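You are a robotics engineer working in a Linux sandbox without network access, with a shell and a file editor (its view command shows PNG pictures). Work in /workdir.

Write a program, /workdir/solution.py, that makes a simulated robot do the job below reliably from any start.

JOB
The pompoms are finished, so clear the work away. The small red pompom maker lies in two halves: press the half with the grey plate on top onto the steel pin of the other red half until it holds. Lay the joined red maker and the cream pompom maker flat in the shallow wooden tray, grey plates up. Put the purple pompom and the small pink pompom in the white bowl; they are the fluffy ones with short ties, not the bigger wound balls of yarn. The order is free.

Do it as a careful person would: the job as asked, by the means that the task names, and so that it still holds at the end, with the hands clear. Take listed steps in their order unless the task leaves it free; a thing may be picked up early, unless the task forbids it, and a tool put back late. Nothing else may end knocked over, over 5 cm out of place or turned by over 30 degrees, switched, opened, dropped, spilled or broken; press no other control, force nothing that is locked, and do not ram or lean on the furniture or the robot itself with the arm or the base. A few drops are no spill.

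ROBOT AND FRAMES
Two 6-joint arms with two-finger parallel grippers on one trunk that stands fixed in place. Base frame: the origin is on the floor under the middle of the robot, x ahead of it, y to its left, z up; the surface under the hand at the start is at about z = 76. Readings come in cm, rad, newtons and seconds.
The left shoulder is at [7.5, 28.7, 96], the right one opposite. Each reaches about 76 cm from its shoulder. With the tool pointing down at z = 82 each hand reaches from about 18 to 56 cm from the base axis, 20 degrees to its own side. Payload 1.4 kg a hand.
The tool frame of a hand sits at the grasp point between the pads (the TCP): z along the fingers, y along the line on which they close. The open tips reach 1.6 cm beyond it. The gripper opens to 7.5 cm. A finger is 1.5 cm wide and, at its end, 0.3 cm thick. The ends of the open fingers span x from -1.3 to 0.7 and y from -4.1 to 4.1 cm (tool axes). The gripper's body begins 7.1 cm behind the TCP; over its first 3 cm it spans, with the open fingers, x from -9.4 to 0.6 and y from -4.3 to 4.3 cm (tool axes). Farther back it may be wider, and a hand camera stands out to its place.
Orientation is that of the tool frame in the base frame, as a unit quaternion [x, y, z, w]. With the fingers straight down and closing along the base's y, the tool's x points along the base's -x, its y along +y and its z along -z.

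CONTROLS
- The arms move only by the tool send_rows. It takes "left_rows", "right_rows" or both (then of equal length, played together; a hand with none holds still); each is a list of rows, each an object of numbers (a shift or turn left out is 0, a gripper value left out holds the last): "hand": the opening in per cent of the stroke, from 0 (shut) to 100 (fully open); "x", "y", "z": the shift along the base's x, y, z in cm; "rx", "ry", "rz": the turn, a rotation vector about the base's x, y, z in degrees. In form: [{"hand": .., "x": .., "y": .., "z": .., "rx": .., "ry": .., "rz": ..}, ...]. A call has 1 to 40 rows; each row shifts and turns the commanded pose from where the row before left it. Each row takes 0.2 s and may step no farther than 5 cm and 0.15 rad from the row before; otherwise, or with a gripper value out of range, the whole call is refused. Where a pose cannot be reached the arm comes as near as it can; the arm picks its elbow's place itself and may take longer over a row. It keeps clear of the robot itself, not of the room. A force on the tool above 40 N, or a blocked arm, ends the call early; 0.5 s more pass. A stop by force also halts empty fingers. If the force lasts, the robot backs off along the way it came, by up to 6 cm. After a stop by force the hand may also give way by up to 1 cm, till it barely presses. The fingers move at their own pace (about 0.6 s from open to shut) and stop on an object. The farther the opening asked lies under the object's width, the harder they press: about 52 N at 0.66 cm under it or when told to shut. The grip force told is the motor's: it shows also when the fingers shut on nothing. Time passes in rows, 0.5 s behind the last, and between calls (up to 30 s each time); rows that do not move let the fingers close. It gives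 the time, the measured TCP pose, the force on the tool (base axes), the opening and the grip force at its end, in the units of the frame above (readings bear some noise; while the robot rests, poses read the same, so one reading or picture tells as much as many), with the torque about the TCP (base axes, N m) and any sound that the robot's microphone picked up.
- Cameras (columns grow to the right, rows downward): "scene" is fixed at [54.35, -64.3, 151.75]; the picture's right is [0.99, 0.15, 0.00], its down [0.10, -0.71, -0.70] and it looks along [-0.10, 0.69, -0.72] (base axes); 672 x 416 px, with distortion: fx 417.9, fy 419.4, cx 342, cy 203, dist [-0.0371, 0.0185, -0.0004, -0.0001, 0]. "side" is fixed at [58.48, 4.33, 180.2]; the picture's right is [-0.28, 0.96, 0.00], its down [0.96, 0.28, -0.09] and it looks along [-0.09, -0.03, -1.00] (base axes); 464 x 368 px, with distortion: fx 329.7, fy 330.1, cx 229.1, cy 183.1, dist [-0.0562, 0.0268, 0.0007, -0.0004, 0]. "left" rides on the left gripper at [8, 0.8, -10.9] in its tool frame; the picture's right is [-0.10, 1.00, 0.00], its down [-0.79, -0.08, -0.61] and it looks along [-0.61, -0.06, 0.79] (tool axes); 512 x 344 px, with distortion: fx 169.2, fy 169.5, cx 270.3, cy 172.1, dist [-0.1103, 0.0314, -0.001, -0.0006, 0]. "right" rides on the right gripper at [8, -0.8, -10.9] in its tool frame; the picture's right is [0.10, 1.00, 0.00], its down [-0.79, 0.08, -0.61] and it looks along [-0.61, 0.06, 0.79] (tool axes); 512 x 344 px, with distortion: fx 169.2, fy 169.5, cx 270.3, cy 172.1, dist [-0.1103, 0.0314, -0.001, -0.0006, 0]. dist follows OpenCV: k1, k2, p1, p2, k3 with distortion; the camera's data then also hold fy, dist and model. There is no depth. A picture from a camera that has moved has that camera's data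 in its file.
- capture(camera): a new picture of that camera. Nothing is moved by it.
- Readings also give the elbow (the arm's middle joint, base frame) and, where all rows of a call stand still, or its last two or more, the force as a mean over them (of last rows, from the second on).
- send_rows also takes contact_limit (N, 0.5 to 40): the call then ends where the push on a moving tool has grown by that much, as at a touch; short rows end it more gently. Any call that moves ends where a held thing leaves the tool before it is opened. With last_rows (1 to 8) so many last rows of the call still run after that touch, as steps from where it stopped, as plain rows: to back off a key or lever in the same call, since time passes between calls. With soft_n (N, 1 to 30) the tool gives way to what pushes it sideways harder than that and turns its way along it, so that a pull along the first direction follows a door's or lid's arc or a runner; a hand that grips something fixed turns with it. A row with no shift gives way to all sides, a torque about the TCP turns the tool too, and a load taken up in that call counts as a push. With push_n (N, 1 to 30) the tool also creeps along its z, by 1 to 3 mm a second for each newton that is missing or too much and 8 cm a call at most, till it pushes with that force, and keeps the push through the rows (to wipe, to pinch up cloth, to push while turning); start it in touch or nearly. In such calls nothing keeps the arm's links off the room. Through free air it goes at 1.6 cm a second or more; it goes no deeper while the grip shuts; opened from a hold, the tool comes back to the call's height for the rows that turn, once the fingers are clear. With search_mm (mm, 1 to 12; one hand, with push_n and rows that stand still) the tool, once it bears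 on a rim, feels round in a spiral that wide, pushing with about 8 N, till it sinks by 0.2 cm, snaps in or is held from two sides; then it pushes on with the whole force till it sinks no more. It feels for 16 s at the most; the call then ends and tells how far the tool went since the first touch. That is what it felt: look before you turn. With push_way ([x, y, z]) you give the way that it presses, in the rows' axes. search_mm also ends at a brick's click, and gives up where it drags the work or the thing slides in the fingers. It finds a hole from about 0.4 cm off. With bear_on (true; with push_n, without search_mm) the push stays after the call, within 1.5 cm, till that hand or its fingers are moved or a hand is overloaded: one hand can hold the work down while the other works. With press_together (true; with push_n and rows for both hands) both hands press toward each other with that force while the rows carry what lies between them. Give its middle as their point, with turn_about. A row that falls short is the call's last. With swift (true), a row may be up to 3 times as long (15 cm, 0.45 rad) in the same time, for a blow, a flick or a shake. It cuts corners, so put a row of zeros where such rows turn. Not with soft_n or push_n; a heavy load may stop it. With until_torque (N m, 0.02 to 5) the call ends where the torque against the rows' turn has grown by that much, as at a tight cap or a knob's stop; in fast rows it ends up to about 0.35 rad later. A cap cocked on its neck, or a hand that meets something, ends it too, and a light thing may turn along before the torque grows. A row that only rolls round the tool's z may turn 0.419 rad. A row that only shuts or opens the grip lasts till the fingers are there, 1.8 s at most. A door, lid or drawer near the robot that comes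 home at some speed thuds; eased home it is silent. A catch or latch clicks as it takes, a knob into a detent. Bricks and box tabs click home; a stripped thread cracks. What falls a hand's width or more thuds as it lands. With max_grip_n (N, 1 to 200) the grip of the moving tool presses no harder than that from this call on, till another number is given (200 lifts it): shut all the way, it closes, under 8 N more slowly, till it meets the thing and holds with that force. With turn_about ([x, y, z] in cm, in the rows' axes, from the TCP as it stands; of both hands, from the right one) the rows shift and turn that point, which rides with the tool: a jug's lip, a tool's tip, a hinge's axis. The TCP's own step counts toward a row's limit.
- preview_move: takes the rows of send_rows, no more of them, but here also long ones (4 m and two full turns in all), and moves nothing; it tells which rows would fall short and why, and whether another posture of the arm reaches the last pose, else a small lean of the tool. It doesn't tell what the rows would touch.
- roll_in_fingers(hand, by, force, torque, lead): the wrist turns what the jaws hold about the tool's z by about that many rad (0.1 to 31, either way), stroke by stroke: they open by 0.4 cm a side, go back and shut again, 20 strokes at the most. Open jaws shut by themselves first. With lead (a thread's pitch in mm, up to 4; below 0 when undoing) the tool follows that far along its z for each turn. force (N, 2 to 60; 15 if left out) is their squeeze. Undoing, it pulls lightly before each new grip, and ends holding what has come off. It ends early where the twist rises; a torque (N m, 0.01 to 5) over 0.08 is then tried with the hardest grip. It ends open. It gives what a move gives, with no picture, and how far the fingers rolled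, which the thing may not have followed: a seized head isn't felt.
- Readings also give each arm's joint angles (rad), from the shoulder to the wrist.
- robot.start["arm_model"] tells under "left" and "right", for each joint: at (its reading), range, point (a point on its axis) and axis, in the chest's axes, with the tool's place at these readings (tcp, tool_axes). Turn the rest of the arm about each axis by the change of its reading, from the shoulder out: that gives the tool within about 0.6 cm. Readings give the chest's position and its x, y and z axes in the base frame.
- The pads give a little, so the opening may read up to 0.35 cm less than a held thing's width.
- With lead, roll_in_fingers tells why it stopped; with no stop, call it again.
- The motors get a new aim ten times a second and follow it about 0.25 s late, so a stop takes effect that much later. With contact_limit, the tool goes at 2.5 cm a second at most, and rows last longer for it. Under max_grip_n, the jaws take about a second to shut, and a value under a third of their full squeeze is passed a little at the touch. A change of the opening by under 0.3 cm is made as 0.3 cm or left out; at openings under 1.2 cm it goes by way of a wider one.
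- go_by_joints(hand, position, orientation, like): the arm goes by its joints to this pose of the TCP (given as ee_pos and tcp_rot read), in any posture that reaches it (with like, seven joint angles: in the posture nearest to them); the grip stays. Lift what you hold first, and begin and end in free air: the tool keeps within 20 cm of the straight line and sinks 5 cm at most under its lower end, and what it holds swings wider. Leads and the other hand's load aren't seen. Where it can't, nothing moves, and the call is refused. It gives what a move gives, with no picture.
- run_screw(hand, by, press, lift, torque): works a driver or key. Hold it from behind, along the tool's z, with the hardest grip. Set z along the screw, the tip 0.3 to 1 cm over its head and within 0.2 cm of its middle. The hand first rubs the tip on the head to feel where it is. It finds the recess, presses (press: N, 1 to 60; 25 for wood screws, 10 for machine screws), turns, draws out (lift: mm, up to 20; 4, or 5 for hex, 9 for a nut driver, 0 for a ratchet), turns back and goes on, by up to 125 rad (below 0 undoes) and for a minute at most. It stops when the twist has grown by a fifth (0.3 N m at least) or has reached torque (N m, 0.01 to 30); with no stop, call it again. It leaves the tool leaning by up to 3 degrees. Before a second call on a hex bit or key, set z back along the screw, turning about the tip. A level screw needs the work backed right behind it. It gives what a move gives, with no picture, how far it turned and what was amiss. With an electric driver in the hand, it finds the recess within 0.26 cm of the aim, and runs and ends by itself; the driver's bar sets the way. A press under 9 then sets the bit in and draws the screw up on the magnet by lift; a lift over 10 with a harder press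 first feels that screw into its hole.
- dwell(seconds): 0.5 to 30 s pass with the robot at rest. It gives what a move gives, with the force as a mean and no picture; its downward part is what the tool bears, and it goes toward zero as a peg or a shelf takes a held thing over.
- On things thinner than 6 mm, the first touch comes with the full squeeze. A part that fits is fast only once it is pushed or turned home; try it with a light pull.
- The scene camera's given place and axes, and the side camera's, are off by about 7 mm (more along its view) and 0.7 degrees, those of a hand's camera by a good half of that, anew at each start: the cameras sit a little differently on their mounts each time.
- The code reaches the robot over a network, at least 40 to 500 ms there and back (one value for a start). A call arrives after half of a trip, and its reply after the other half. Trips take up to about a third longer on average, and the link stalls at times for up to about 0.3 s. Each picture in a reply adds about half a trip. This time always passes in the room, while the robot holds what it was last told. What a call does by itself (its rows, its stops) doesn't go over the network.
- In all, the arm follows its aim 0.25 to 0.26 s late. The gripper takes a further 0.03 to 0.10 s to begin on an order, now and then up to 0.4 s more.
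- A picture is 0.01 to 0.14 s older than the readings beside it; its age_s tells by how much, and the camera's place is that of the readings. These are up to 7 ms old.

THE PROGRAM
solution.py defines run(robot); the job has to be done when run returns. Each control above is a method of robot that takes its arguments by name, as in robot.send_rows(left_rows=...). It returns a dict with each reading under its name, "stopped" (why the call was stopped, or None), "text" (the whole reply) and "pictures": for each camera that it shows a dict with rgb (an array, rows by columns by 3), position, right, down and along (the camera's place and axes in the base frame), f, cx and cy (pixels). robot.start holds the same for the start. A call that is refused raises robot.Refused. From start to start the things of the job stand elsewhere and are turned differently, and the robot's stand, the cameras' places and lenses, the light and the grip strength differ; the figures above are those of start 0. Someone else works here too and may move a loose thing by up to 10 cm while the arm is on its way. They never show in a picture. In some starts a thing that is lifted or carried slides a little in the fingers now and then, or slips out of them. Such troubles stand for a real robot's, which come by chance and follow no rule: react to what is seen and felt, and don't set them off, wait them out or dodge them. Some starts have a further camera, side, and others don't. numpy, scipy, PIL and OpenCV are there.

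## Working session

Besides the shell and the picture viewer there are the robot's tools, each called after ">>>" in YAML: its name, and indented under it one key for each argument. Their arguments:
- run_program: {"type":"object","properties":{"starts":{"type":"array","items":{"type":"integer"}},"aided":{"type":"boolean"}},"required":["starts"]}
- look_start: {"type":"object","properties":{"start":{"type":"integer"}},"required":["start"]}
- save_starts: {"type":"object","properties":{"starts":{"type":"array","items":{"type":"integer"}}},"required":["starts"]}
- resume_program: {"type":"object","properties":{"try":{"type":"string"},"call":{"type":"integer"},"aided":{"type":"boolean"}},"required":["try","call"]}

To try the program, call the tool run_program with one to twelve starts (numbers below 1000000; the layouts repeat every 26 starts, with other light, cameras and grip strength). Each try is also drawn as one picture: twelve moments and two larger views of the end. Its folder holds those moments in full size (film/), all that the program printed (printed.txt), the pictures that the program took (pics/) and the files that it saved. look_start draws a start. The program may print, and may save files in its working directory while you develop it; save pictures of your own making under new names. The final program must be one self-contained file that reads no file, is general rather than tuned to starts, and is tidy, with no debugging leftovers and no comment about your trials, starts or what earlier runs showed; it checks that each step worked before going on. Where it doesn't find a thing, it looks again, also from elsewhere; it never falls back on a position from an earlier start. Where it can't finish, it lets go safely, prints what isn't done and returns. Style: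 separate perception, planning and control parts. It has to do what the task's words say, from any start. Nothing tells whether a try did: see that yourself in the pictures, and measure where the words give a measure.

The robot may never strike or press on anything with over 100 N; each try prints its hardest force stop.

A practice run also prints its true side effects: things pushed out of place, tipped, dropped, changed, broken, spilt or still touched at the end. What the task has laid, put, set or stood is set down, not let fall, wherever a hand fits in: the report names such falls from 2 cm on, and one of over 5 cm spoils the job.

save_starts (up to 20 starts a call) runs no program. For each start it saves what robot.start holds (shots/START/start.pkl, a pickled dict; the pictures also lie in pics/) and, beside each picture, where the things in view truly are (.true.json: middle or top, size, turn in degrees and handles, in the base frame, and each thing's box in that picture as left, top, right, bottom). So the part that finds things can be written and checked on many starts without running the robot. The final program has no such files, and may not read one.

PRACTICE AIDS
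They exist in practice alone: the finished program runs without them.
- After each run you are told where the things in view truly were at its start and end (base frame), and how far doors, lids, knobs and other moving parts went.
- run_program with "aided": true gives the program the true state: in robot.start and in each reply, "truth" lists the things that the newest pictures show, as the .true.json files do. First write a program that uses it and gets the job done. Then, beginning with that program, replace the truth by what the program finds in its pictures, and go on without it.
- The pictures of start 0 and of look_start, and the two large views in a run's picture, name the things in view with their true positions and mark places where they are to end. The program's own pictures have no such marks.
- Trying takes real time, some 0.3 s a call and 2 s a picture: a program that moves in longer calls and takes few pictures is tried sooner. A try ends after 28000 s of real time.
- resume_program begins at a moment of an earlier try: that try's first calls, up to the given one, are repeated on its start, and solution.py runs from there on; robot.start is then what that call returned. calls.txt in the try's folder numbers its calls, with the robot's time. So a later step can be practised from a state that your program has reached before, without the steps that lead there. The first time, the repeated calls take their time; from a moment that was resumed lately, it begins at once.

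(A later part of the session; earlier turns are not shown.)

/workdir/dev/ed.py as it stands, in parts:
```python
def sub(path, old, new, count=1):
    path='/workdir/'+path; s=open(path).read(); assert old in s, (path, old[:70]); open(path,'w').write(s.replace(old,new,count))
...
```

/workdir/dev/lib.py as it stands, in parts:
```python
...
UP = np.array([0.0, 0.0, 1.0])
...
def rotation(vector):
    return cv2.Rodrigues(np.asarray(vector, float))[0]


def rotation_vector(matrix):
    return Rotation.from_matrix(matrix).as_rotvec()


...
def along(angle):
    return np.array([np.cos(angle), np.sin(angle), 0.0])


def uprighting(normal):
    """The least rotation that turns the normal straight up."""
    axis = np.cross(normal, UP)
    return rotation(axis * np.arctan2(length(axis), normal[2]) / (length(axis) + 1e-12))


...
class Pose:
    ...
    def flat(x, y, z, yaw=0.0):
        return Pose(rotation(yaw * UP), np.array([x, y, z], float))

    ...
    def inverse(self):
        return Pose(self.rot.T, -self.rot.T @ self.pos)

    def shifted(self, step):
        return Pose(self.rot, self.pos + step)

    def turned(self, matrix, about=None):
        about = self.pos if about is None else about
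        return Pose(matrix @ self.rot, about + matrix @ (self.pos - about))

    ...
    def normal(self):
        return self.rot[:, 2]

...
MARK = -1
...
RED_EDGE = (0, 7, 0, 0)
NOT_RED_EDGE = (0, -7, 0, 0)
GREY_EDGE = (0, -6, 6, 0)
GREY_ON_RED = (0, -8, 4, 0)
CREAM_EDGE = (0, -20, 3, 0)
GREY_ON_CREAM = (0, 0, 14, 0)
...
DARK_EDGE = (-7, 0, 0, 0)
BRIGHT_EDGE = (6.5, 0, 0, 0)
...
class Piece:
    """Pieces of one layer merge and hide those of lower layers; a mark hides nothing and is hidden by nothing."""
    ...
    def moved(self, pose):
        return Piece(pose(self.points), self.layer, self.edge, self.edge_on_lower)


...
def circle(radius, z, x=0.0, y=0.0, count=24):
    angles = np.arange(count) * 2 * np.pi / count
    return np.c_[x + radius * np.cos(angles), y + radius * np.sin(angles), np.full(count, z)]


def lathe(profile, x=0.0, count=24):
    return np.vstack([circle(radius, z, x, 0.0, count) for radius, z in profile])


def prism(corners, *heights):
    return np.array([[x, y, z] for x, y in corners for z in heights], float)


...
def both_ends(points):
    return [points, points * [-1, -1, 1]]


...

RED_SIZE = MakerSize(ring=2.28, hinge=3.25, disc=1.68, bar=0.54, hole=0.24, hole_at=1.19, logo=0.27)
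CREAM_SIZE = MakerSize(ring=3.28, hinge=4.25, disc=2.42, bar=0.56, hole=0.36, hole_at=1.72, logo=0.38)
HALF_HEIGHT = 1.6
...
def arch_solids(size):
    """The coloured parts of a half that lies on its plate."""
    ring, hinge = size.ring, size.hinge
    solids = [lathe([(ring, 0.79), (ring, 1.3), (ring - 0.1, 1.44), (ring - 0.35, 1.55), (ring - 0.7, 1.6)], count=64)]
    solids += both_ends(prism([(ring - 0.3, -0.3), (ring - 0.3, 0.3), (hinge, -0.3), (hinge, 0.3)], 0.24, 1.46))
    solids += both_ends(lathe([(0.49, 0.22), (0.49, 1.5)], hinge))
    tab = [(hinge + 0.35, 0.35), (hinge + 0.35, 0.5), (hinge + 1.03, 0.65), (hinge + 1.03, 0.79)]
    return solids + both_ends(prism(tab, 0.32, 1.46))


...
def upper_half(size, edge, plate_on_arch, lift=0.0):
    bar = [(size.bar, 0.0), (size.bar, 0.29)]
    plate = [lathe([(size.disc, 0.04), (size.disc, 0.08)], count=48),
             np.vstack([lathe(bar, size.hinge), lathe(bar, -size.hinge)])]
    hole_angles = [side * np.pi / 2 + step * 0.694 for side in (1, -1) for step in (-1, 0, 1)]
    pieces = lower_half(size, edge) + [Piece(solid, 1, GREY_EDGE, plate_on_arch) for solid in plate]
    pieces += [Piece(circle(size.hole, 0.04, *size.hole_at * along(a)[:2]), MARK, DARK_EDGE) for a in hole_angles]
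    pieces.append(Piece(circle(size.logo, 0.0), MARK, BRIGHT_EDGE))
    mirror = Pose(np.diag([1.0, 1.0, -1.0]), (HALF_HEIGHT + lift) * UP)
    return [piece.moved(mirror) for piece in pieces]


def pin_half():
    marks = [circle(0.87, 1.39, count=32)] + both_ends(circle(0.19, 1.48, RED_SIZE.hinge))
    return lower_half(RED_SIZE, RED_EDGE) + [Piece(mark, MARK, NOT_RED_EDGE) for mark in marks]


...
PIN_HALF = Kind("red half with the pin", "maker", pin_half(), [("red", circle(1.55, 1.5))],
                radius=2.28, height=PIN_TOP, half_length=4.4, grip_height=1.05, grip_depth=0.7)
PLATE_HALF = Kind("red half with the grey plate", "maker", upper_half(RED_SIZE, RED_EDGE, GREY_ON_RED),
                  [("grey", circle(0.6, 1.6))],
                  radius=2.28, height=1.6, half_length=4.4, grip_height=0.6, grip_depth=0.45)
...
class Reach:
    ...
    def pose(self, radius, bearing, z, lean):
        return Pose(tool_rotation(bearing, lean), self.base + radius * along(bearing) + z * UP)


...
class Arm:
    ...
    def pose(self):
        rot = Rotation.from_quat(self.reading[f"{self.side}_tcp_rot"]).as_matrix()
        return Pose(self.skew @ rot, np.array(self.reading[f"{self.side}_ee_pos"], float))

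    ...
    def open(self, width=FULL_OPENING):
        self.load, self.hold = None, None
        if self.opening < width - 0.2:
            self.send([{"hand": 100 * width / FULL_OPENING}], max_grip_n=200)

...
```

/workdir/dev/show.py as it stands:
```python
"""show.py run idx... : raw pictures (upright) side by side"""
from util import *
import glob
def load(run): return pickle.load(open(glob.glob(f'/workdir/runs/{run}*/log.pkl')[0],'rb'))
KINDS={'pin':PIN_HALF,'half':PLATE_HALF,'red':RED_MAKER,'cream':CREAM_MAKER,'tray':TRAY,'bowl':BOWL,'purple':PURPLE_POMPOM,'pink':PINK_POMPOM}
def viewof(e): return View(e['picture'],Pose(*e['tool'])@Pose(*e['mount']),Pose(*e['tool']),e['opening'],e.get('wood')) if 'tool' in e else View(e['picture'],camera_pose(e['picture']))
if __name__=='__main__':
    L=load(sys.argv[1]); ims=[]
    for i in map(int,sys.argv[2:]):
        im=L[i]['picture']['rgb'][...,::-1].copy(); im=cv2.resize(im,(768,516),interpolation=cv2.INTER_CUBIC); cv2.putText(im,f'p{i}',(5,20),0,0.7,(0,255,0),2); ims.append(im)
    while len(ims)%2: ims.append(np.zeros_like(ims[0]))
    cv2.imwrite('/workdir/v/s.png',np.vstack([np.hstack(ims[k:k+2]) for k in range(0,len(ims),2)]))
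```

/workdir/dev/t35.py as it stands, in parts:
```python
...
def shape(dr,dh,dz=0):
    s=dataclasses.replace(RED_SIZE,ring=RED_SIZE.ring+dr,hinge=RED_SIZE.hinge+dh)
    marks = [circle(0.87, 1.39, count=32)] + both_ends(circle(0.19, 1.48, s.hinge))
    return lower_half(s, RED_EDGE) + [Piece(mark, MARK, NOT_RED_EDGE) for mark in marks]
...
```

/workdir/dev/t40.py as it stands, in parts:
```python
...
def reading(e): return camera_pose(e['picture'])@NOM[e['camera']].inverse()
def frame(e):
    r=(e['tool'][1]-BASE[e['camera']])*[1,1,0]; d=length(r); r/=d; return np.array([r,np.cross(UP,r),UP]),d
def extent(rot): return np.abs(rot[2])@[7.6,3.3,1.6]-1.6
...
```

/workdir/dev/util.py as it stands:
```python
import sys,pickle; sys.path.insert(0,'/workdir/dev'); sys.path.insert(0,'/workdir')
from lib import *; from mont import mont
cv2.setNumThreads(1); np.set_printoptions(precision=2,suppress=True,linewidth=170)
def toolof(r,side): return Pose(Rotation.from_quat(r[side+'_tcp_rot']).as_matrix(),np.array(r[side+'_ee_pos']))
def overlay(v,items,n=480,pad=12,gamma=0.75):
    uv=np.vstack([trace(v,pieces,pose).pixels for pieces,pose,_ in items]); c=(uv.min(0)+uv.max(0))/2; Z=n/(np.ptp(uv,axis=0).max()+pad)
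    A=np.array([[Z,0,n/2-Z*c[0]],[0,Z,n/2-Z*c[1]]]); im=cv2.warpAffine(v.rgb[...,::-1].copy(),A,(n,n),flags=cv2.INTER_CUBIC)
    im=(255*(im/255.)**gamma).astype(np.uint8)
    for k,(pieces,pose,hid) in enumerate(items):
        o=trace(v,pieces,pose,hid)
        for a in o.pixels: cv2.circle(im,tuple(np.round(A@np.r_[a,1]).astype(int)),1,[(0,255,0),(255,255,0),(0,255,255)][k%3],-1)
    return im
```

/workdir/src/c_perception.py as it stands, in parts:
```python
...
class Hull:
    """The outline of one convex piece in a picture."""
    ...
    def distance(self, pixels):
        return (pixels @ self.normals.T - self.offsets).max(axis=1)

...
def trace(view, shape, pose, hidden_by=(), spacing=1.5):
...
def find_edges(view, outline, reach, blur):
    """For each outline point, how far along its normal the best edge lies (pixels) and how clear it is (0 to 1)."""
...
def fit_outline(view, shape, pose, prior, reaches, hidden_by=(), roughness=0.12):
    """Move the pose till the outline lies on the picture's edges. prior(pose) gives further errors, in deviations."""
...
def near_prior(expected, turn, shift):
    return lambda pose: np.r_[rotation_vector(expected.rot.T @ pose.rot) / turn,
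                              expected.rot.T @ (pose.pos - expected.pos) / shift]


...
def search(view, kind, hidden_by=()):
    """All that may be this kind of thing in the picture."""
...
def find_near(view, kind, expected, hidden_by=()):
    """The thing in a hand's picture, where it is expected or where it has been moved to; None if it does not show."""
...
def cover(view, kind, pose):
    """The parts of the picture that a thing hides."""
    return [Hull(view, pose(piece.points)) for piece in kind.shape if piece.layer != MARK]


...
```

```bash
cd /workdir/dev; cat > t41.py <<'EOF'
from t40 import *
D=[]
for run in sorted(sum([glob.glob('/workdir/runs/'+p) for p in ['017*','018*','019*','020*']],[])):
    try: L=pickle.load(open(run+'/log.pkl','rb'))
    except: continue
    ben=[int(m[1]) for l in open(run+'/trace.txt') if (m:=re.search(r'p(\d+) beneath',l))]
    if not ben: continue
    i=ben[0]
    while L[i-1].get('load')=='half': i-=1
    e0=L[i]; R0=reading(e0).rot; sk=rotation_vector(e0['tool'][0]@R0.T); F0,d0=frame(e0)
    for j in [i,i+1]+ben[:3]:
        e=L[j]; h=e['truth'].get('half')
        if not h or e.get('load')!='half': continue
        F,d=frame(e); D.append((run[14:],j-i,sk,F0,d0,R0,F,d,reading(e).rot,e['hold'][0],h['tilt'],np.ptp(h['foot_top_z'])-1.6))
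def errs(x,show=False):
    hy,hx,k,by,bx,w=x; out=[]
    for run,j,sk,F0,d0,R0,F,d,R,H,t,ext in D:
        hand=np.radians([hx,hy,0]); b=np.radians([bx,by,0])
        a=F0@(sk-R0@(hand+b)); a[0]*=w if j else 1; vec=F.T@(a+[0,np.radians(k)*(d-d0),0])+R@hand
        rot=rotation(vec)@R@rotation(b)@H.T
        out+=[np.degrees(np.arccos(rot[2,2]))-t,(extent(rot)-ext)*8]
    return np.array(out)
from scipy.optimize import least_squares
print(errs([0,0,0,0,0,1]).std())
for x0 in ([2,0,0,0,0,1],[-2,0,0,0,0,1],[0,0,0,2,0,1]):
    r=least_squares(errs,x0,loss='soft_l1'); print(r.x,np.sqrt((r.fun**2).mean()))
E=r.fun.reshape(-1,2)
for run in dict.fromkeys(d[0] for d in D): print(run,np.array([e[0] for e,d in zip(E,D) if d[0]==run]).round(0))
EOF
python3 t41.py
```

```text
1.9816190006963779
[-82.65  51.27  -0.49  84.13 -49.64   0.78] 1.862836578233782
[ -9.02 -54.28   0.02   5.3   55.1    0.55] 1.070395312997609
[-82.65  51.27  -0.49  84.13 -49.64   0.78] 1.8628362624590826
017_start10 [1. 0. 1. 1. 0.]
017_start13 [ 0. -1.  3.  2.  3.]
017_start17 [-0. -2. -4. -4. -3.]
017_start18 [-0. -0. -2. -1. -1.]
017_start19 [ 1.  2. -2. -2.]
017_start20 [-0.  1. -3.  1.  1.]
018_start10 [1. 1. 2. 2. 1.]
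018_start13 [-1. -2. -0. -1.]
018_start21 [-0.  0. -1.  1. -2.]
018_start22 [2. 3. 4. 3.]
018_start23 [ 0.  1. -1.]
018_start24 [-0.  3.  4.  4.  4.]
018_start25 [-0.  2. -3. -1.]
019_start21 [-1. -1. -3. -3. -1.]
019_start24 [-1.  2.  3.  3.]
020_start26 [ 1. -1.  1.  1. -1.]
020_start27 [1. 1. 0.]
020_start28 [ 2. -0.  1.]
020_start29 [-0.  1.  0. -0.  0.]
020_start30 [-0. -2. -3. -3. -2.]
020_start31 [ 0. -1. -0. -1. -0.]
020_start32 [-0.  0.  1. -0.]
020_start33 [ 2.  1.  2. -0. -3.]
020_start34 [ 1. -0. -0.]
020_start35 [2. 2. 2. 1.]
020_start36 [ 2.  3.  4.  1. -0.]
020_start37 [-1.  1. -2. -2. -1.]
```

```bash
cd /workdir/dev; cat > t42.py <<'EOF'
exec(open('t41.py').read().split('from scipy.optimize')[0])
from scipy.optimize import least_squares
for hy in (-5,-4,-3,-2,-1,0,1,2,3,4,5):
    print(hy,[round(np.sqrt((errs([hy,0,k,0,0,w])**2).mean()),2) for k,w in ((0,1),(0.1,1),(-0.1,1),(0,0.5),(0,0))])
for x0 in ([3,0,0,1],[-3,0,0,1]):
    r=least_squares(lambda x:errs([x[0],x[1],x[2],0,0,x[3]]),x0,loss='soft_l1'); print(r.x,np.sqrt((r.fun**2).mean()))
EOF
python3 t42.py
```

```text
-5 [np.float64(2.64), np.float64(2.54), np.float64(2.85), np.float64(2.02), np.float64(1.82)]
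-4 [np.float64(1.67), np.float64(1.63), np.float64(1.91), np.float64(1.34), np.float64(1.36)]
-3 [np.float64(1.35), np.float64(1.41), np.float64(1.52), np.float64(1.29), np.float64(1.4)]
-2 [np.float64(1.78), np.float64(1.84), np.float64(1.86), np.float64(1.83), np.float64(1.9)]
-1 [np.float64(2.18), np.float64(2.15), np.float64(2.22), np.float64(2.44), np.float64(2.52)]
0 [np.float64(2.2), np.float64(2.17), np.float64(2.15), np.float64(2.55), np.float64(2.86)]
1 [np.float64(2.26), np.float64(2.29), np.float64(2.22), np.float64(2.35), np.float64(2.59)]
2 [np.float64(2.71), np.float64(2.81), np.float64(2.65), np.float64(2.22), np.float64(2.24)]
3 [np.float64(3.54), np.float64(3.67), np.float64(3.47), np.float64(2.44), np.float64(2.05)]
4 [np.float64(4.58), np.float64(4.72), np.float64(4.49), np.float64(2.98), np.float64(2.16)]
5 [np.float64(5.72), np.float64(5.87), np.float64(5.62), np.float64(3.72), np.float64(2.55)]
[-3.3   0.61  0.03  0.46] 1.1183769665162862
[-3.3   0.61  0.03  0.46] 1.1183770130234805
```

```bash
cd /workdir/dev; cat > t43.py <<'EOF'
"""skews shown by all levellings: arm-frame and hand-frame parts"""
from t40 import *
D=[]
for run in sorted(sum([glob.glob('/workdir/runs/'+p) for p in ['017*','018*','019*','020*']],[])):
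    try: L=pickle.load(open(run+'/log.pkl','rb'))
    except: continue
    for l in open(run+'/trace.txt'):
        m=re.search(r'p(\d+) see (half|cream|red|tray|bowl) (0\S+) s(\S+) .* tilt \[(.*?)\]',l)
        if not m or float(m[3])<0.7 or float(m[4])<0.6: continue
        e=L[int(m[1])]; R=reading(e).rot; t=np.radians(np.r_[np.array(m[5].split(),float),0])
        sk=rotation_vector(rotation(t)@e['tool'][0]@R.T); F,d=frame(e)
        D.append((run[14:]+e['camera'][0],m[2],sk,F,d,R,np.degrees(np.arccos(-R[2,2])),e.get('load')))
pickle.dump(D,open('/tmp/skews.pkl','wb')); print(len(D),Counter(d[1] for d in D))
EOF
python3 t43.py; cat > t44.py <<'EOF'
from util import *
D=pickle.load(open('/tmp/skews.pkl','rb')); keys=list(dict.fromkeys(d[0] for d in D))
def solve(feats,own,D=D):
    A=[];b=[]
    for key,kind,sk,F,d,R,lean,load in D:
        g=np.array(feats(F,d,R,lean,kind)).reshape(-1,3)[:,:2].T; o=np.zeros((2,len(keys)*own)); k=keys.index(key)*own
        o[:,k:k+own]=np.array([F[1],F[0],R[:,1]])[:own,:2].T
        A.append(np.c_[g,o]); b.append(np.degrees(sk[:2]))
    A=np.vstack(A); b=np.concatenate(b); n=A.shape[1]-len(keys)*own
    x=np.linalg.solve(A.T@A+np.diag([1e-6]*n+[0.05]*(len(keys)*own)),A.T@b); r=b-A@x
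    print('  rms %.2f'%r.std(),'global',x[:n],'own mean',x[n:].reshape(-1,own).mean(0),'sd',x[n:].reshape(-1,own).std(0)); return r
print('pitch only'); solve(lambda F,d,R,l,k:[],1)
print('pitch+radial'); solve(lambda F,d,R,l,k:[],2)
print('pitch+hand'); solve(lambda F,d,R,l,k:[R[:,1]],1)
print('pitch+radial+hand'); solve(lambda F,d,R,l,k:[R[:,1]],2)
print('hand by lean'); solve(lambda F,d,R,l,k:[R[:,1]*(lo<=l<hi) for lo,hi in ((0,7),(7,15),(15,25),(25,37),(37,70))],2)
print('hand by lean + distance'); solve(lambda F,d,R,l,k:[R[:,1]*(lo<=l<hi) for lo,hi in ((0,7),(7,15),(15,25),(25,37),(37,70))]+[F[1]*(d-42)/10],2)
print('by kind'); solve(lambda F,d,R,l,k:[R[:,1],R[:,1]*l/30,F[1]*(d-42)/10]+[R[:,1]*(k==x) for x in ('cream','red','tray','bowl')],2)
print('linear'); solve(lambda F,d,R,l,k:[R[:,1],R[:,1]*(np.sin(np.radians(l))*np.sign(-R[2,0]*-1)),F[1]*(d-42)/10],2)
EOF
python3 t44.py
```

```text
451 Counter({'bowl': 136, 'tray': 126, 'half': 80, 'red': 76, 'cream': 33})
pitch only
  rms 1.35 global [] own mean [-0.1] sd [2.52]
pitch+radial
  rms 1.03 global [] own mean [-0.1  -0.27] sd [2.52 1.23]
pitch+hand
  rms 1.33 global [-0.58] own mean [0.36] sd [2.52]
pitch+radial+hand
  rms 1.00 global [-0.64] own mean [ 0.41 -0.25] sd [2.52 1.23]
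hand by lean
  rms 0.90 global [-1.38 -1.21  0.14  0.37  0.65] own mean [ 0.3  -0.23] sd [2.64 1.23]
hand by lean + distance
  rms 0.90 global [-1.37 -1.14  0.01  0.17  0.33  0.17] own mean [ 0.37 -0.23] sd [2.66 1.23]
by kind
  rms 0.72 global [-2.71 -0.34  0.14  2.7   2.67  2.8   3.89] own mean [-0.22 -0.29] sd [2.54 1.27]
linear
  rms 0.90 global [-1.35 -2.73  0.16] own mean [ 0.28 -0.24] sd [2.64 1.24]
```

```bash
cd /workdir/dev; cat > t45.py <<'EOF'
"""close pictures of the halves and makers on the table, with the camera levelled by the tray, bowl and whole makers"""
from t40 import *
D=pickle.load(open('/tmp/skews.pkl','rb')); own={}
for key in dict.fromkeys(d[0] for d in D):
    rows=[d for d in D if d[0]==key and d[1] in('tray','cream','red','bowl')]
    if len(rows)>=3: own[key]=np.mean([d[3]@(d[2]-np.radians(1.1)*d[5][:,1]*(d[1]=='bowl')) for d in rows],0)
out=[]
for run in sorted(sum([glob.glob('/workdir/runs/'+p) for p in ['017*','018*','019*','020*']],[])):
    try: L=pickle.load(open(run+'/log.pkl','rb'))
    except: continue
    for l in open(run+'/trace.txt'):
        m=re.search(r'p(\d+) see (half|pin) (0\S+) s(\S+) \[(.*?)\]',l)
        if not m or float(m[3])<0.7: continue
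        e=L[int(m[1])]; key=run[14:]+e['camera'][0]
        if key not in own: continue
        F,d=frame(e); rot=rotation(F.T@own[key])@reading(e).rot
        e=dict(e,tool=(rot,e['tool'][1])); out.append((key,int(m[1]),m[2],np.array(m[5].split(),float),e))
pickle.dump(out,open('/tmp/levelled.pkl','wb')); print(Counter((o[2],o[4].get('load')) for o in out))
ims=[]; res=defaultdict(list)
for key,i,kind,pos,e in out:
    v=viewof(e); K=KINDS[kind]; hid=cover(v,KINDS[e['load']],v.tool@Pose(*e['hold']).inverse()) if e.get('load') else ()
    s=find_near(v,K,Pose.flat(*pos,Pose(*e['world'][kind]).yaw),hid)
    if s is None: continue
    R=v.tool.rot; B=np.array([np.cross(R[:,1],UP),R[:,1],UP]); raw=s.pose.turned(s.turn.T,v.tool.pos)
    free=fit_outline(v,K.shape,raw,lambda p:np.zeros(1),(3,2,2,2),hid)
    res[kind,e.get('load'),v.tool.pos[2]>81.5].append(np.r_[np.degrees(B[:2]@free.pose.normal),free.score])
    if len(ims)<6 and kind=='half' and v.tool.pos[2]<80 and i%2:
        st=Pose.flat(*raw.pos,raw.yaw); m=fit_outline(v,K.shape,st,lambda p:p.normal[:2]/0.001,(4,3,2,2,2),hid)
        ims.append(overlay(v,[(K.shape,m.pose,hid)],n=640))
for k,r in res.items(): print(k,len(r),np.mean(r,0),np.std(r,0))
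cv2.imwrite('/workdir/v/s.png',np.vstack([np.hstack(ims[k:k+3]) for k in (0,3)]))
EOF
python3 t45.py; ls
```

```text
Counter({('half', None): 80, ('pin', 'half'): 46, ('pin', None): 16})
('half', None, np.True_) 34 [ 3.29 -0.44  0.81] [1.85 2.36 0.04]
('half', None, np.False_) 46 [3.22 0.19 0.83] [1.39 0.84 0.04]
('pin', 'half', np.True_) 46 [-1.37  0.07  0.87] [2.18 3.8  0.05]
('pin', None, np.True_) 9 [0.3  0.57 0.81] [0.92 1.57 0.05]
('pin', None, np.False_) 7 [0.09 0.2  0.78] [1.26 0.84 0.04]
base.py
build.sh
cam.py
e1.py
e2.py
e3.py
e4.py
e5.py
ed.py
eng0.py
f1.py
f2.py
fing.py
lib.py
mont.py
names.py
nopress.py
shape.pkl
shape.py
show.py
t1.py
t10.py
t11.py
t12.py
t13.py
t14.py
t15.py
t16.py
t17.py
t18.py
t19.py
t2.py
t20.py
t21.py
t22.py
t23.py
t24.py
t25.py
t26.py
t27.py
t28.py
t29.py
t3.py
t30.py
t31.py
t32.py
t33.py
t34.py
t35.py
t36.py
t37.py
t38.py
t39.py
t4.py
t40.py
t41.py
t42.py
t43.py
t44.py
t45.py
t5.py
t6.py
t7.py
t8.py
t9.py
trace.py
util.py
zoom.py
```

View /workdir/v/s.png

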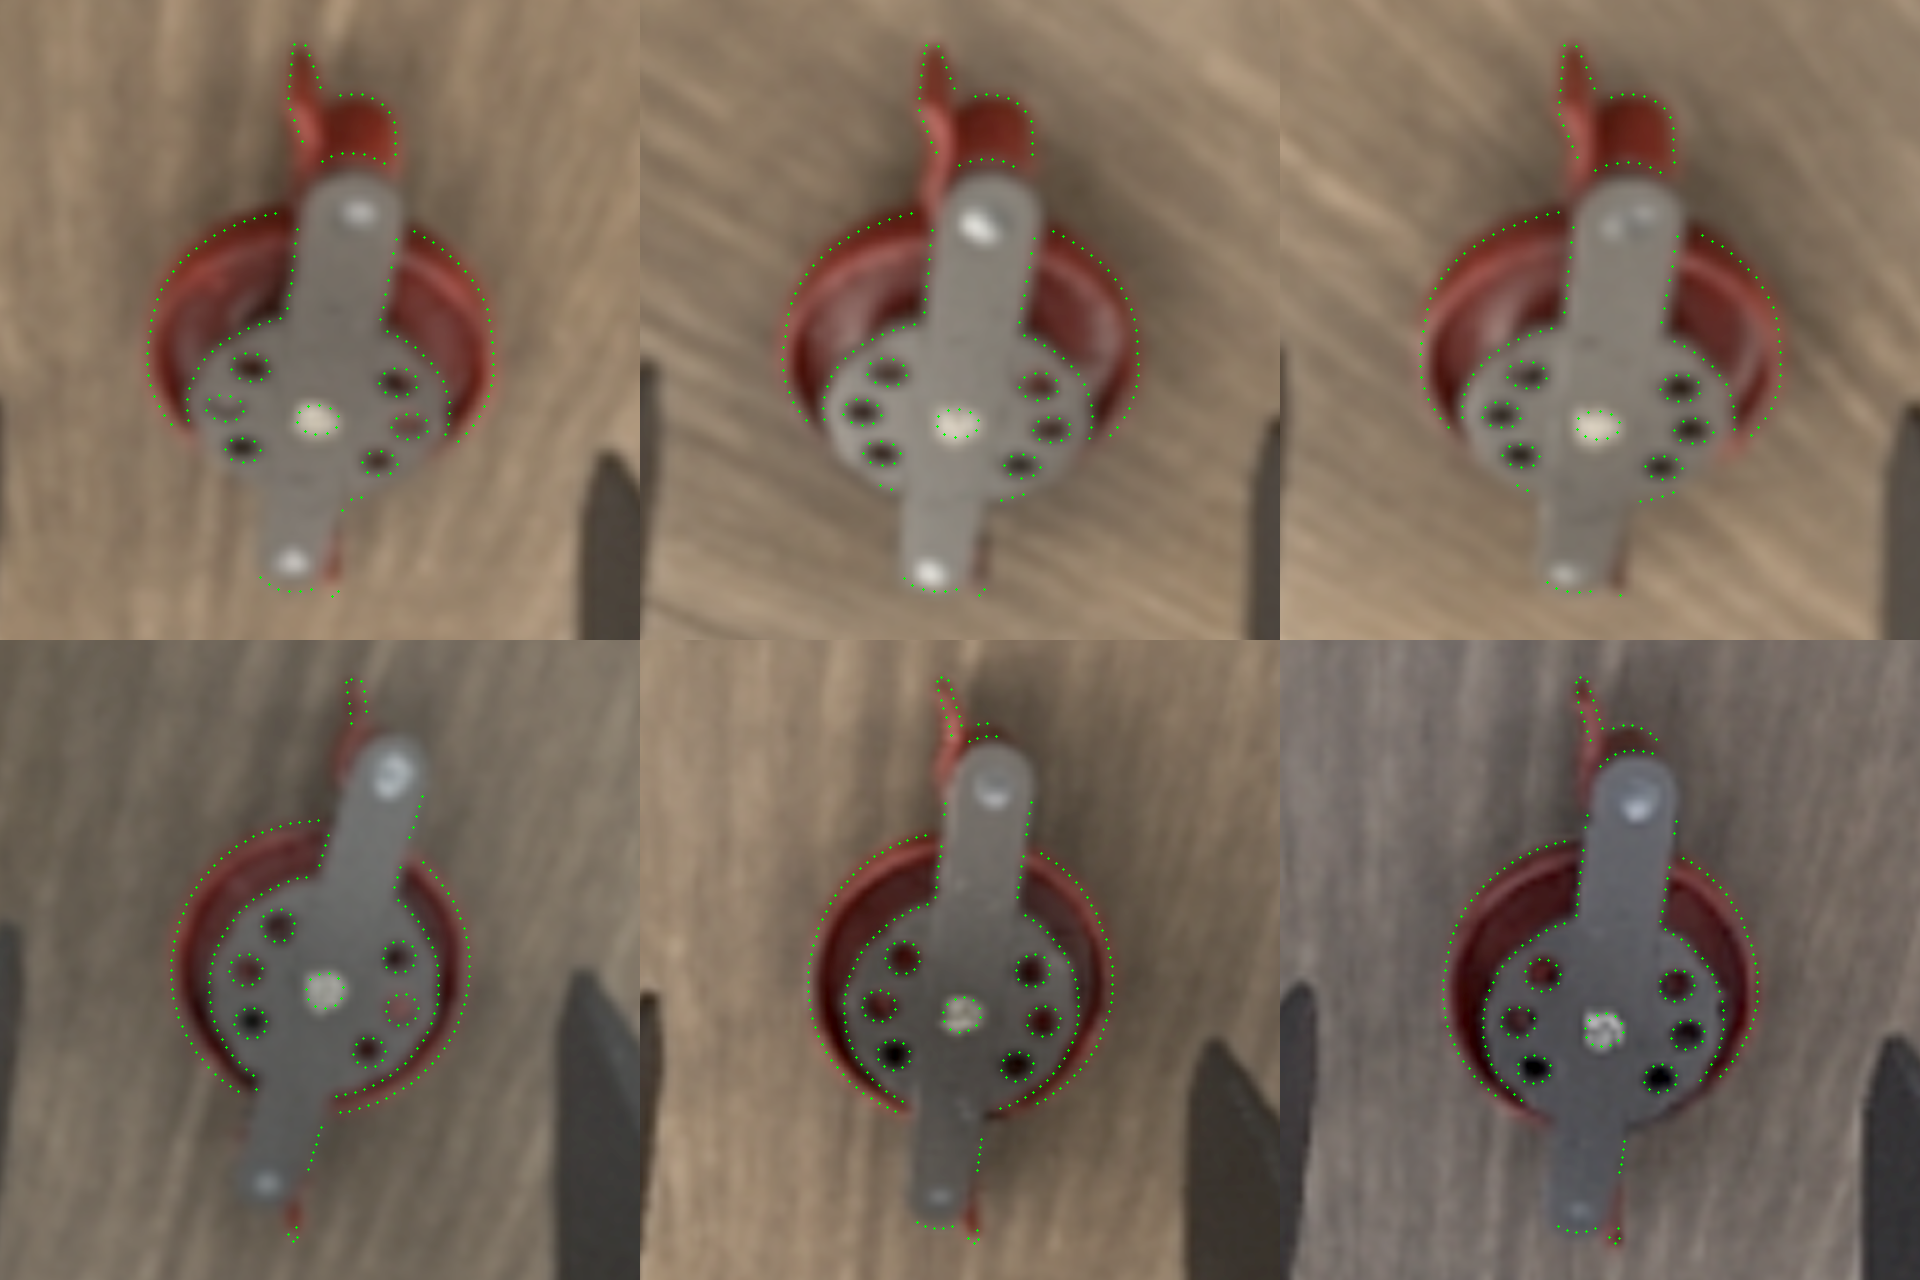

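```bash
cd /workdir/dev; cat > t46.py <<'EOF'
"""bundle fit of the red halves' dimensions"""
from show import *
P0=dict(ring=2.28,low=0.79,sh=1.3,hinge=3.25,hr=0.49,hlo=0.22,hhi=1.5,tab=1.03,tlo=0.32,thi=1.46,disc=1.68,dz=0.04,dt=0.04,bar=0.54,bt=0.29,hole=0.24,hole_at=1.19,hz=0.04,logo=0.27,ha=0.694,eye=0.87,ez=1.39,rv=0.19,rz=1.48,ty=0.0)
def shapes(p):
    ring,hinge=p['ring'],p['hinge']; u=(1.6-p['sh'])/0.3
    solids=[lathe([(ring,p['low']),(ring,p['sh']),(ring-0.1,1.6-0.16*u),(ring-0.35,1.6-0.05*u),(ring-0.7,1.6)],count=64)]
    solids+=both_ends(prism([(ring-0.3,-0.3),(ring-0.3,0.3),(hinge,-0.3),(hinge,0.3)],0.24,1.46))
    solids+=both_ends(lathe([(p['hr'],p['hlo']),(p['hr'],p['hhi'])],hinge))
    tab=[(hinge+0.35,0.35),(hinge+0.35,0.5),(hinge+p['tab'],0.65+p['ty']),(hinge+p['tab'],0.79+p['ty'])]
    solids+=both_ends(prism(tab,p['tlo'],p['thi']))
    low=[Piece(s,0,RED_EDGE) for s in solids]
    bar=[(p['bar'],0.0),(p['bar'],p['bt'])]
    plate=[lathe([(p['disc'],p['dz']),(p['disc'],p['dz']+p['dt'])],count=48),np.vstack([lathe(bar,hinge),lathe(bar,-hinge)])]
    up=low+[Piece(s,1,GREY_EDGE,GREY_ON_RED) for s in plate]
    up+=[Piece(circle(p['hole'],p['hz'],*p['hole_at']*along(side*np.pi/2+k*p['ha'])[:2]),MARK,DARK_EDGE) for side in (1,-1) for k in (-1,0,1)]
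    up.append(Piece(circle(p['logo'],0.0),MARK,BRIGHT_EDGE))
    mirror=Pose(np.diag([1.,1,-1]),1.6*UP)
    return dict(half=[x.moved(mirror) for x in up],pin=low+[Piece(m,MARK,NOT_RED_EDGE) for m in [circle(p['eye'],p['ez'],count=32)]+both_ends(circle(p['rv'],p['rz'],hinge))])
def cases():
    C=[]
    for key,i,kind,pos,e in pickle.load(open('/tmp/levelled.pkl','rb')):
        v=viewof(e); K=KINDS[kind]; hid=cover(v,KINDS[e['load']],v.tool@Pose(*e['hold']).inverse()) if e.get('load') else ()
        s=find_near(v,K,Pose.flat(*pos,Pose(*e['world'][kind]).yaw),hid)
        if s is None: continue
        raw=s.pose.turned(s.turn.T,v.tool.pos); C.append([kind,v,hid,Pose.flat(*raw.pos,raw.yaw),key,e])
    return C
if __name__=='__main__':
    C=cases(); p=dict(P0); names=list(p); sig=np.array([0.002 if n=='hinge' else 0.15 for n in names])
    for it in range(5):
        S=shapes(p); dS=[shapes({**p,n:p[n]+0.01}) for n in names]; H=np.diag(1/sig**2); g=(np.array([p[n]-P0[n] for n in names]))/sig**2; bias=defaultdict(list)
        for c in C:
            kind,v,hid,pose=c[:4]
            m=fit_outline(v,S[kind],pose,lambda q:q.normal[:2]/0.012,(3,2,2),hid); c[3]=pose=m.pose
            if it in (0,4):
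                f=fit_outline(v,S[kind],pose,lambda q:np.zeros(1),(2,2,2),hid); R=v.tool.rot; bias[kind,len(hid)>0].append(np.r_[np.degrees(np.array([np.cross(R[:,1],UP),R[:,1]])@f.pose.normal),f.score,f.pose.pos[2]])
            o=trace(v,S[kind],pose,hid); off,cl=find_edges(v,o,2.0,0.5); T=o.pixels+off[:,None]*o.normals
            ids=np.argmin([np.abs(Hull(v,pose(x.points)).distance(o.pixels)) for x in S[kind]],axis=0)
            def res(shape,q):
                r=np.zeros(len(T))
                for k in set(ids): r[ids==k]=Hull(v,q(shape[k].points)).distance(T[ids==k])
                return r
            r=res(S[kind],pose); w=cl/(1+(r/0.5)**2)/(4*0.3**2)
            Jp=np.array([(res(S[kind],pose.turned(rotation(1e-3*a[:3])).shifted(1e-3*a[3:]))-r)/1e-3 for a in np.eye(6)]).T
            Js=np.array([(res(d[kind],pose)-r)/0.01 for d in dS]).T
            A=Jp.T*w@Jp+np.diag([1/0.012**2]*2+[0]*4); a=Jp.T*w@r+np.r_[-pose.normal[1],pose.normal[0],0,0,0,0]/0.012**2; Bm=Js.T*w@Jp
            H+=Js.T*w@Js-Bm@np.linalg.solve(A,Bm.T); g+=Js.T*w@r-Bm@np.linalg.solve(A,a)
        for k,b in bias.items(): print(k,len(b),np.mean(b,0),np.std(b,0))
        step=-np.linalg.solve(H,g); p={n:p[n]+1.3*s for n,s in zip(names,step)}
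        print(it,{n:round(float(x),2) for n,x in p.items()},flush=True)
    pickle.dump(p,open('/tmp/shape_p.pkl','wb'))
EOF
time python3 t46.py
```

```text
('half', False) 80 [ 3.14 -0.06  0.82 75.82] [1.55 1.69 0.04 0.21]
('pin', True) 46 [-1.07 -0.03  0.87 76.04] [1.83 3.49 0.05 0.42]
('pin', False) 16 [ 0.19  0.4   0.8  76.12] [1.05 1.25 0.05 0.38]
0 {'ring': 2.32, 'low': 0.8, 'sh': 1.3, 'hinge': 3.25, 'hr': 0.51, 'hlo': 0.22, 'hhi': 1.45, 'tab': 1.06, 'tlo': 0.22, 'thi': 1.5, 'disc': 1.7, 'dz': 0.14, 'dt': -0.06, 'bar': 0.55, 'bt': 0.11, 'hole': 0.21, 'hole_at': 1.18, 'hz': 0.05, 'logo': 0.28, 'ha': 0.7, 'eye': 0.87, 'ez': 1.35, 'rv': 0.18, 'rz': 1.35, 'ty': 0.03}
1 {'ring': 2.33, 'low': 0.81, 'sh': 1.31, 'hinge': 3.25, 'hr': 0.52, 'hlo': 0.21, 'hhi': 1.44, 'tab': 1.06, 'tlo': 0.15, 'thi': 1.52, 'disc': 1.71, 'dz': 0.09, 'dt': 0.08, 'bar': 0.56, 'bt': 0.08, 'hole': 0.21, 'hole_at': 1.18, 'hz': 0.06, 'logo': 0.28, 'ha': 0.7, 'eye': 0.86, 'ez': 1.32, 'rv': 0.17, 'rz': 1.32, 'ty': 0.03}
2 {'ring': 2.33, 'low': 0.81, 'sh': 1.31, 'hinge': 3.25, 'hr': 0.53, 'hlo': 0.21, 'hhi': 1.44, 'tab': 1.07, 'tlo': 0.1, 'thi': 1.53, 'disc': 1.71, 'dz': 0.17, 'dt': -0.08, 'bar': 0.56, 'bt': 0.08, 'hole': 0.21, 'hole_at': 1.18, 'hz': 0.06, 'logo': 0.28, 'ha': 0.7, 'eye': 0.86, 'ez': 1.3, 'rv': 0.17, 'rz': 1.3, 'ty': 0.04}
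3 {'ring': 2.33, 'low': 0.81, 'sh': 1.31, 'hinge': 3.25, 'hr': 0.54, 'hlo': 0.2, 'hhi': 1.44, 'tab': 1.07, 'tlo': 0.06, 'thi': 1.55, 'disc': 1.71, 'dz': 0.1, 'dt': 0.08, 'bar': 0.56, 'bt': 0.08, 'hole': 0.21, 'hole_at': 1.18, 'hz': 0.07, 'logo': 0.28, 'ha': 0.7, 'eye': 0.86, 'ez': 1.29, 'rv': 0.17, 'rz': 1.29, 'ty': 0.03}
('half', False) 80 [ 1.19 -0.11  0.82 75.62] [1.32 1.61 0.04 0.2 ]
('pin', True) 46 [-1.67 -0.69  0.89 75.71] [1.61 3.54 0.05 0.4 ]
('pin', False) 16 [-0.21  0.46  0.81 75.78] [0.96 1.31 0.04 0.4 ]
4 {'ring': 2.34, 'low': 0.82, 'sh': 1.32, 'hinge': 3.25, 'hr': 0.54, 'hlo': 0.2, 'hhi': 1.44, 'tab': 1.07, 'tlo': 0.05, 'thi': 1.56, 'disc': 1.71, 'dz': 0.19, 'dt': -0.09, 'bar': 0.56, 'bt': 0.08, 'hole': 0.21, 'hole_at': 1.18, 'hz': 0.07, 'logo': 0.29, 'ha': 0.7, 'eye': 0.86, 'ez': 1.28, 'rv': 0.17, 'rz': 1.29, 'ty': 0.03}
real	0m54.036s
user	0m53.824s
sys	0m0.395s
```

```bash
cd /workdir/dev; sed -i 's/see (half|pin) (0/see (half|pin|red|cream) (0/' t45.py; sed -i '/^ims=\[\]; res/,$d' t45.py; python3 t45.py
python3 - <<'EOF'
s=open('t46.py').read()
s=s.replace("P0=dict(ring=2.28,low=0.79,sh=1.3,hinge=3.25,hr=0.49,hlo=0.22,hhi=1.5,tab=1.03,tlo=0.32,thi=1.46,disc=1.68,dz=0.04,dt=0.04,bar=0.54,bt=0.29,hole=0.24,hole_at=1.19,hz=0.04,logo=0.27,ha=0.694,eye=0.87,ez=1.39,rv=0.19,rz=1.48,ty=0.0)",
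"P0=dict(ring=2.33,low=0.81,sh=1.3,hinge=3.25,hr=0.53,hlo=0.21,hhi=1.45,tab=1.06,tlo=0.15,thi=1.52,disc=1.71,dz=0.09,bar=0.56,bt=0.1,hole=0.21,hole_at=1.18,hz=0.06,logo=0.28,ha=0.7,eye=0.86,ez=1.3,rv=0.17,rz=1.32,ty=0.03,lift=1.7,c_ring=3.3,c_hinge=4.25,c_disc=2.42,c_bar=0.56,c_hole=0.36,c_hole_at=1.72,c_logo=0.38)")
s=s.replace("def shapes(p):","def shapes(p):\n    red=parts(p,RED_EDGE,GREY_ON_RED); cream=parts({**p,**{k[2:]:x for k,x in p.items() if k.startswith('c_')}},CREAM_EDGE,GREY_ON_CREAM)\n    return dict(red,cream=cream['red'])\ndef parts(p,RED_EDGE,GREY_ON_RED):")
s=s.replace("p['dz']+p['dt']","p['dz']+0.04")
s=s.replace("return dict(half=[x.moved(mirror) for x in up],","return dict(half=[x.moved(mirror) for x in up],red=low+[x.moved(mirror.shifted(p['lift']*UP)) for x in up],")
s=s.replace("0.002 if n=='hinge'","0.002 if n in('hinge','c_hinge')")
open('t46.py','w').write(s)
EOF
time python3 t46.py
```

```text
Counter({('half', None): 80, ('red', None): 76, ('pin', 'half'): 46, ('cream', None): 33, ('pin', None): 16})
('half', False) 80 [ 1.48 -0.1   0.83 75.63] [1.32 1.61 0.04 0.2 ]
('pin', True) 46 [-1.65 -0.58  0.89 75.75] [1.7  3.62 0.05 0.4 ]
('red', False) 76 [-0.41  0.33  0.79 75.74] [0.69 1.31 0.05 0.17]
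('cream', False) 33 [-0.99  0.15  0.74 75.9 ] [1.56 1.18 0.02 0.39]
('pin', False) 16 [-0.16  0.41  0.81 75.83] [0.94 1.14 0.04 0.4 ]
0 {'ring': 2.33, 'low': 0.79, 'sh': 1.32, 'hinge': 3.25, 'hr': 0.53, 'hlo': 0.19, 'hhi': 1.46, 'tab': 1.07, 'tlo': 0.17, 'thi': 1.53, 'disc': 1.7, 'dz': 0.1, 'bar': 0.56, 'bt': 0.1, 'hole': 0.21, 'hole_at': 1.19, 'hz': 0.07, 'logo': 0.29, 'ha': 0.7, 'eye': 0.86, 'ez': 1.28, 'rv': 0.17, 'rz': 1.29, 'ty': 0.04, 'lift': 1.68, 'c_ring': 3.33, 'c_hinge': 4.25, 'c_disc': 2.42, 'c_bar': 0.58, 'c_hole': 0.32, 'c_hole_at': 1.73, 'c_logo': 0.41}
1 {'ring': 2.33, 'low': 0.78, 'sh': 1.33, 'hinge': 3.25, 'hr': 0.53, 'hlo': 0.19, 'hhi': 1.46, 'tab': 1.08, 'tlo': 0.19, 'thi': 1.54, 'disc': 1.7, 'dz': 0.11, 'bar': 0.56, 'bt': 0.1, 'hole': 0.21, 'hole_at': 1.19, 'hz': 0.07, 'logo': 0.29, 'ha': 0.7, 'eye': 0.86, 'ez': 1.28, 'rv': 0.17, 'rz': 1.28, 'ty': 0.04, 'lift': 1.68, 'c_ring': 3.33, 'c_hinge': 4.25, 'c_disc': 2.42, 'c_bar': 0.59, 'c_hole': 0.32, 'c_hole_at': 1.73, 'c_logo': 0.42}
2 {'ring': 2.33, 'low': 0.78, 'sh': 1.33, 'hinge': 3.25, 'hr': 0.54, 'hlo': 0.18, 'hhi': 1.46, 'tab': 1.08, 'tlo': 0.2, 'thi': 1.55, 'disc': 1.7, 'dz': 0.12, 'bar': 0.56, 'bt': 0.1, 'hole': 0.21, 'hole_at': 1.19, 'hz': 0.07, 'logo': 0.29, 'ha': 0.7, 'eye': 0.85, 'ez': 1.28, 'rv': 0.17, 'rz': 1.28, 'ty': 0.04, 'lift': 1.68, 'c_ring': 3.34, 'c_hinge': 4.25, 'c_disc': 2.42, 'c_bar': 0.59, 'c_hole': 0.32, 'c_hole_at': 1.73, 'c_logo': 0.42}
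3 {'ring': 2.33, 'low': 0.78, 'sh': 1.34, 'hinge': 3.25, 'hr': 0.54, 'hlo': 0.19, 'hhi': 1.46, 'tab': 1.08, 'tlo': 0.21, 'thi': 1.55, 'disc': 1.7, 'dz': 0.12, 'bar': 0.56, 'bt': 0.1, 'hole': 0.21, 'hole_at': 1.19, 'hz': 0.07, 'logo': 0.29, 'ha': 0.7, 'eye': 0.85, 'ez': 1.27, 'rv': 0.17, 'rz': 1.28, 'ty': 0.04, 'lift': 1.68, 'c_ring': 3.34, 'c_hinge': 4.25, 'c_disc': 2.42, 'c_bar': 0.6, 'c_hole': 0.32, 'c_hole_at': 1.73, 'c_logo': 0.42}
('half', False) 80 [ 1.15 -0.05  0.83 75.62] [1.31 1.61 0.04 0.2 ]
('pin', True) 46 [-1.7  -0.51  0.89 75.69] [1.72 3.87 0.05 0.4 ]
('red', False) 76 [-0.34  0.31  0.8  75.75] [0.69 1.3  0.05 0.17]
('cream', False) 33 [-0.78  0.16  0.76 75.82] [1.49 1.13 0.02 0.4 ]
('pin', False) 16 [ 0.11  0.18  0.81 75.76] [0.96 1.35 0.04 0.4 ]
4 {'ring': 2.33, 'low': 0.78, 'sh': 1.34, 'hinge': 3.25, 'hr': 0.54, 'hlo': 0.19, 'hhi': 1.46, 'tab': 1.08, 'tlo': 0.22, 'thi': 1.55, 'disc': 1.7, 'dz': 0.12, 'bar': 0.56, 'bt': 0.11, 'hole': 0.21, 'hole_at': 1.19, 'hz': 0.07, 'logo': 0.29, 'ha': 0.7, 'eye': 0.85, 'ez': 1.27, 'rv': 0.17, 'rz': 1.27, 'ty': 0.04, 'lift': 1.68, 'c_ring': 3.34, 'c_hinge': 4.25, 'c_disc': 2.42, 'c_bar': 0.6, 'c_hole': 0.32, 'c_hole_at': 1.73, 'c_logo': 0.42}
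real	2m3.949s
user	2m3.561s
sys	0m0.564s
```

```bash
cd /workdir/dev; cat lib.py | head -20; cat ed.py; python3 - <<'EOF'
from ed import *
f='src/b_shapes.py'
sub(f,"ring=2.28, hinge=3.25, disc=1.68, bar=0.54, hole=0.24, hole_at=1.19, logo=0.27","ring=2.33, hinge=3.25, disc=1.7, bar=0.56, hole=0.21, hole_at=1.19, logo=0.29")
sub(f,"ring=3.28, hinge=4.25, disc=2.42, bar=0.56, hole=0.36, hole_at=1.72, logo=0.38","ring=3.34, hinge=4.25, disc=2.42, bar=0.6, hole=0.32, hole_at=1.73, logo=0.42")
sub(f,"[(ring, 0.79), (ring, 1.3), (ring - 0.1, 1.44), (ring - 0.35, 1.55), (ring - 0.7, 1.6)]","[(ring, 0.78), (ring, 1.34), (ring - 0.1, 1.46), (ring - 0.35, 1.56), (ring - 0.7, 1.6)]")
sub(f,"[(0.49, 0.22), (0.49, 1.5)]","[(0.54, 0.19), (0.54, 1.46)]")
sub(f,"(hinge + 1.03, 0.65), (hinge + 1.03, 0.79)]","(hinge + 1.08, 0.69), (hinge + 1.08, 0.83)]")
sub(f,"prism(tab, 0.32, 1.46)","prism(tab, 0.22, 1.55)")
sub(f,"(size.bar, 0.29)]","(size.bar, 0.11)]")
sub(f,"[(size.disc, 0.04), (size.disc, 0.08)]","[(size.disc, 0.12), (size.disc, 0.16)]")
sub(f,"step * 0.694","step * 0.7")
sub(f,"circle(size.hole, 0.04,","circle(size.hole, 0.07,")
sub(f,"[circle(0.87, 1.39, count=32)] + both_ends(circle(0.19, 1.48, RED_SIZE.hinge))","[circle(0.85, 1.27, count=32)] + both_ends(circle(0.17, 1.27, RED_SIZE.hinge))")
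EOF
./build.sh dev/trace.py 2>&1 | tail -3; cat build.sh
```

```text
"""Clear the pompom work away: join the red maker, lay both makers in the tray, put both pompoms in the bowl.

The parts are geometry, shapes, perception, planning, control and the job itself. Lengths are in cm, angles in rad.
"""
import itertools
from collections import Counter, defaultdict
from contextlib import suppress
from dataclasses import dataclass
from functools import partial

import cv2
import numpy as np
from scipy.spatial.transform import Rotation

TABLE_Z = 76.0
UP = np.array([0.0, 0.0, 1.0])
SIDES = ("right", "left")


# ======================================================================================================== geometry
def sub(path, old, new, count=1):
    path='/workdir/'+path; s=open(path).read(); assert old in s, (path, old[:70]); open(path,'w').write(s.replace(old,new,count))
def between(path, start, end, new):
    """replace from start marker up to (not including) end marker; end None = end of file"""
    path='/workdir/'+path; s=open(path).read(); a=s.index(start); b=len(s) if end is None else s.index(end,a+1); open(path,'w').write(s[:a]+new+s[b:])
#!/bin/bash
# build.sh [extra files]: solution.py = sources + extras
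cd /workdir
cat src/[a-z]_*.py > dev/lib.py
cat dev/lib.py "$@" > solution.py
```

```bash
cd /workdir/dev; cat > t47.py <<'EOF'
"""join measurement with the skew carried over from the pick-up"""
from t40 import *
res=defaultdict(list); tl=[]
for run in sorted(sum([glob.glob('/workdir/runs/'+p) for p in ['017*','018*','019*','020*']],[])):
    try: L=pickle.load(open(run+'/log.pkl','rb'))
    except: continue
    ben=[int(m[1]) for l in open(run+'/trace.txt') if (m:=re.search(r'p(\d+) beneath (\S+)',l)) and float(m[2])>0.7]
    if not ben or '017_start13' in run: continue
    i=ben[0]
    while L[i-1].get('load')=='half': i-=1
    sk=[]
    for k in (i-2,i-1):
        e=L[k]
        if 'tool' not in e: continue
        v=viewof(e); s=find_near(v,PLATE_HALF,Pose(*e['world']['half']))
        if s: sk.append(frame(e)[0]@rotation_vector(s.turn@e['tool'][0]@reading(e).rot.T))
    a=np.mean(sk,0)*[0.7,1,0]
    for j in ben[:4]:
        e=L[j]
        if 'half' not in e['truth'] or 'pin' not in e['truth'] or e.get('load')!='half': continue
        e=dict(e,tool=(rotation(frame(e)[0].T@a)@reading(e).rot,e['tool'][1])); v=viewof(e); R=v.tool.rot; B=np.array([np.cross(R[:,1],UP),R[:,1],UP])
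        plate0=v.tool@Pose(*e['hold']).inverse(); plate=fit_outline(v,PLATE_HALF.shape,plate0,near_prior(plate0,0.08,0.4),(4,3,2,2,2)).pose
        true=np.array(e['truth']['half']['centre'])-e['truth']['pin']['centre']; tl.append(np.degrees(plate.tilt)-e['truth']['half']['tilt'])
        p0=Pose(*e['world']['pin']); p0=Pose.flat(*p0.pos,p0.yaw)
        for tilt,shift in ((0.005,0.4),(0.015,0.4),(0.03,0.4),(0.1,0.4),(0.015,0.2),(0.015,1.0)):
            pin=fit_outline(v,PIN_HALF.shape,p0,near_prior(p0,tilt,shift),(8,6,4,3,2,2),cover(v,PLATE_HALF,plate)).pose
            res[tilt,shift].append(B@(uprighting(pin.normal)@(plate(0.8*UP)-pin(0.8*UP))-true))
print('tilt est-true',np.mean(tl),np.std(tl))
for k,r in res.items(): r=np.array(r); print(k,len(r),'mean',r.mean(0),'sd',r.std(0),'max',np.abs(r-r.mean(0)).max(0))
EOF
python3 t47.py
```

```text
tilt est-true -1.1068508209612913 1.3715040379010563
(0.005, 0.4) 59 mean [ 0.02 -0.04 -0.3 ] sd [0.1  0.07 0.16] max [0.36 0.19 0.41]
(0.015, 0.4) 59 mean [ 0.02 -0.03 -0.3 ] sd [0.1  0.07 0.16] max [0.36 0.17 0.41]
(0.03, 0.4) 59 mean [ 0.03 -0.02 -0.3 ] sd [0.11 0.06 0.16] max [0.34 0.15 0.38]
(0.1, 0.4) 59 mean [ 0.07  0.   -0.33] sd [0.12 0.06 0.16] max [0.36 0.2  0.38]
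(0.015, 0.2) 59 mean [ 0.06 -0.03 -0.4 ] sd [0.1  0.07 0.17] max [0.3  0.18 0.4 ]
(0.015, 1.0) 59 mean [-0.02 -0.03 -0.17] sd [0.1  0.07 0.15] max [0.34 0.17 0.31]
```

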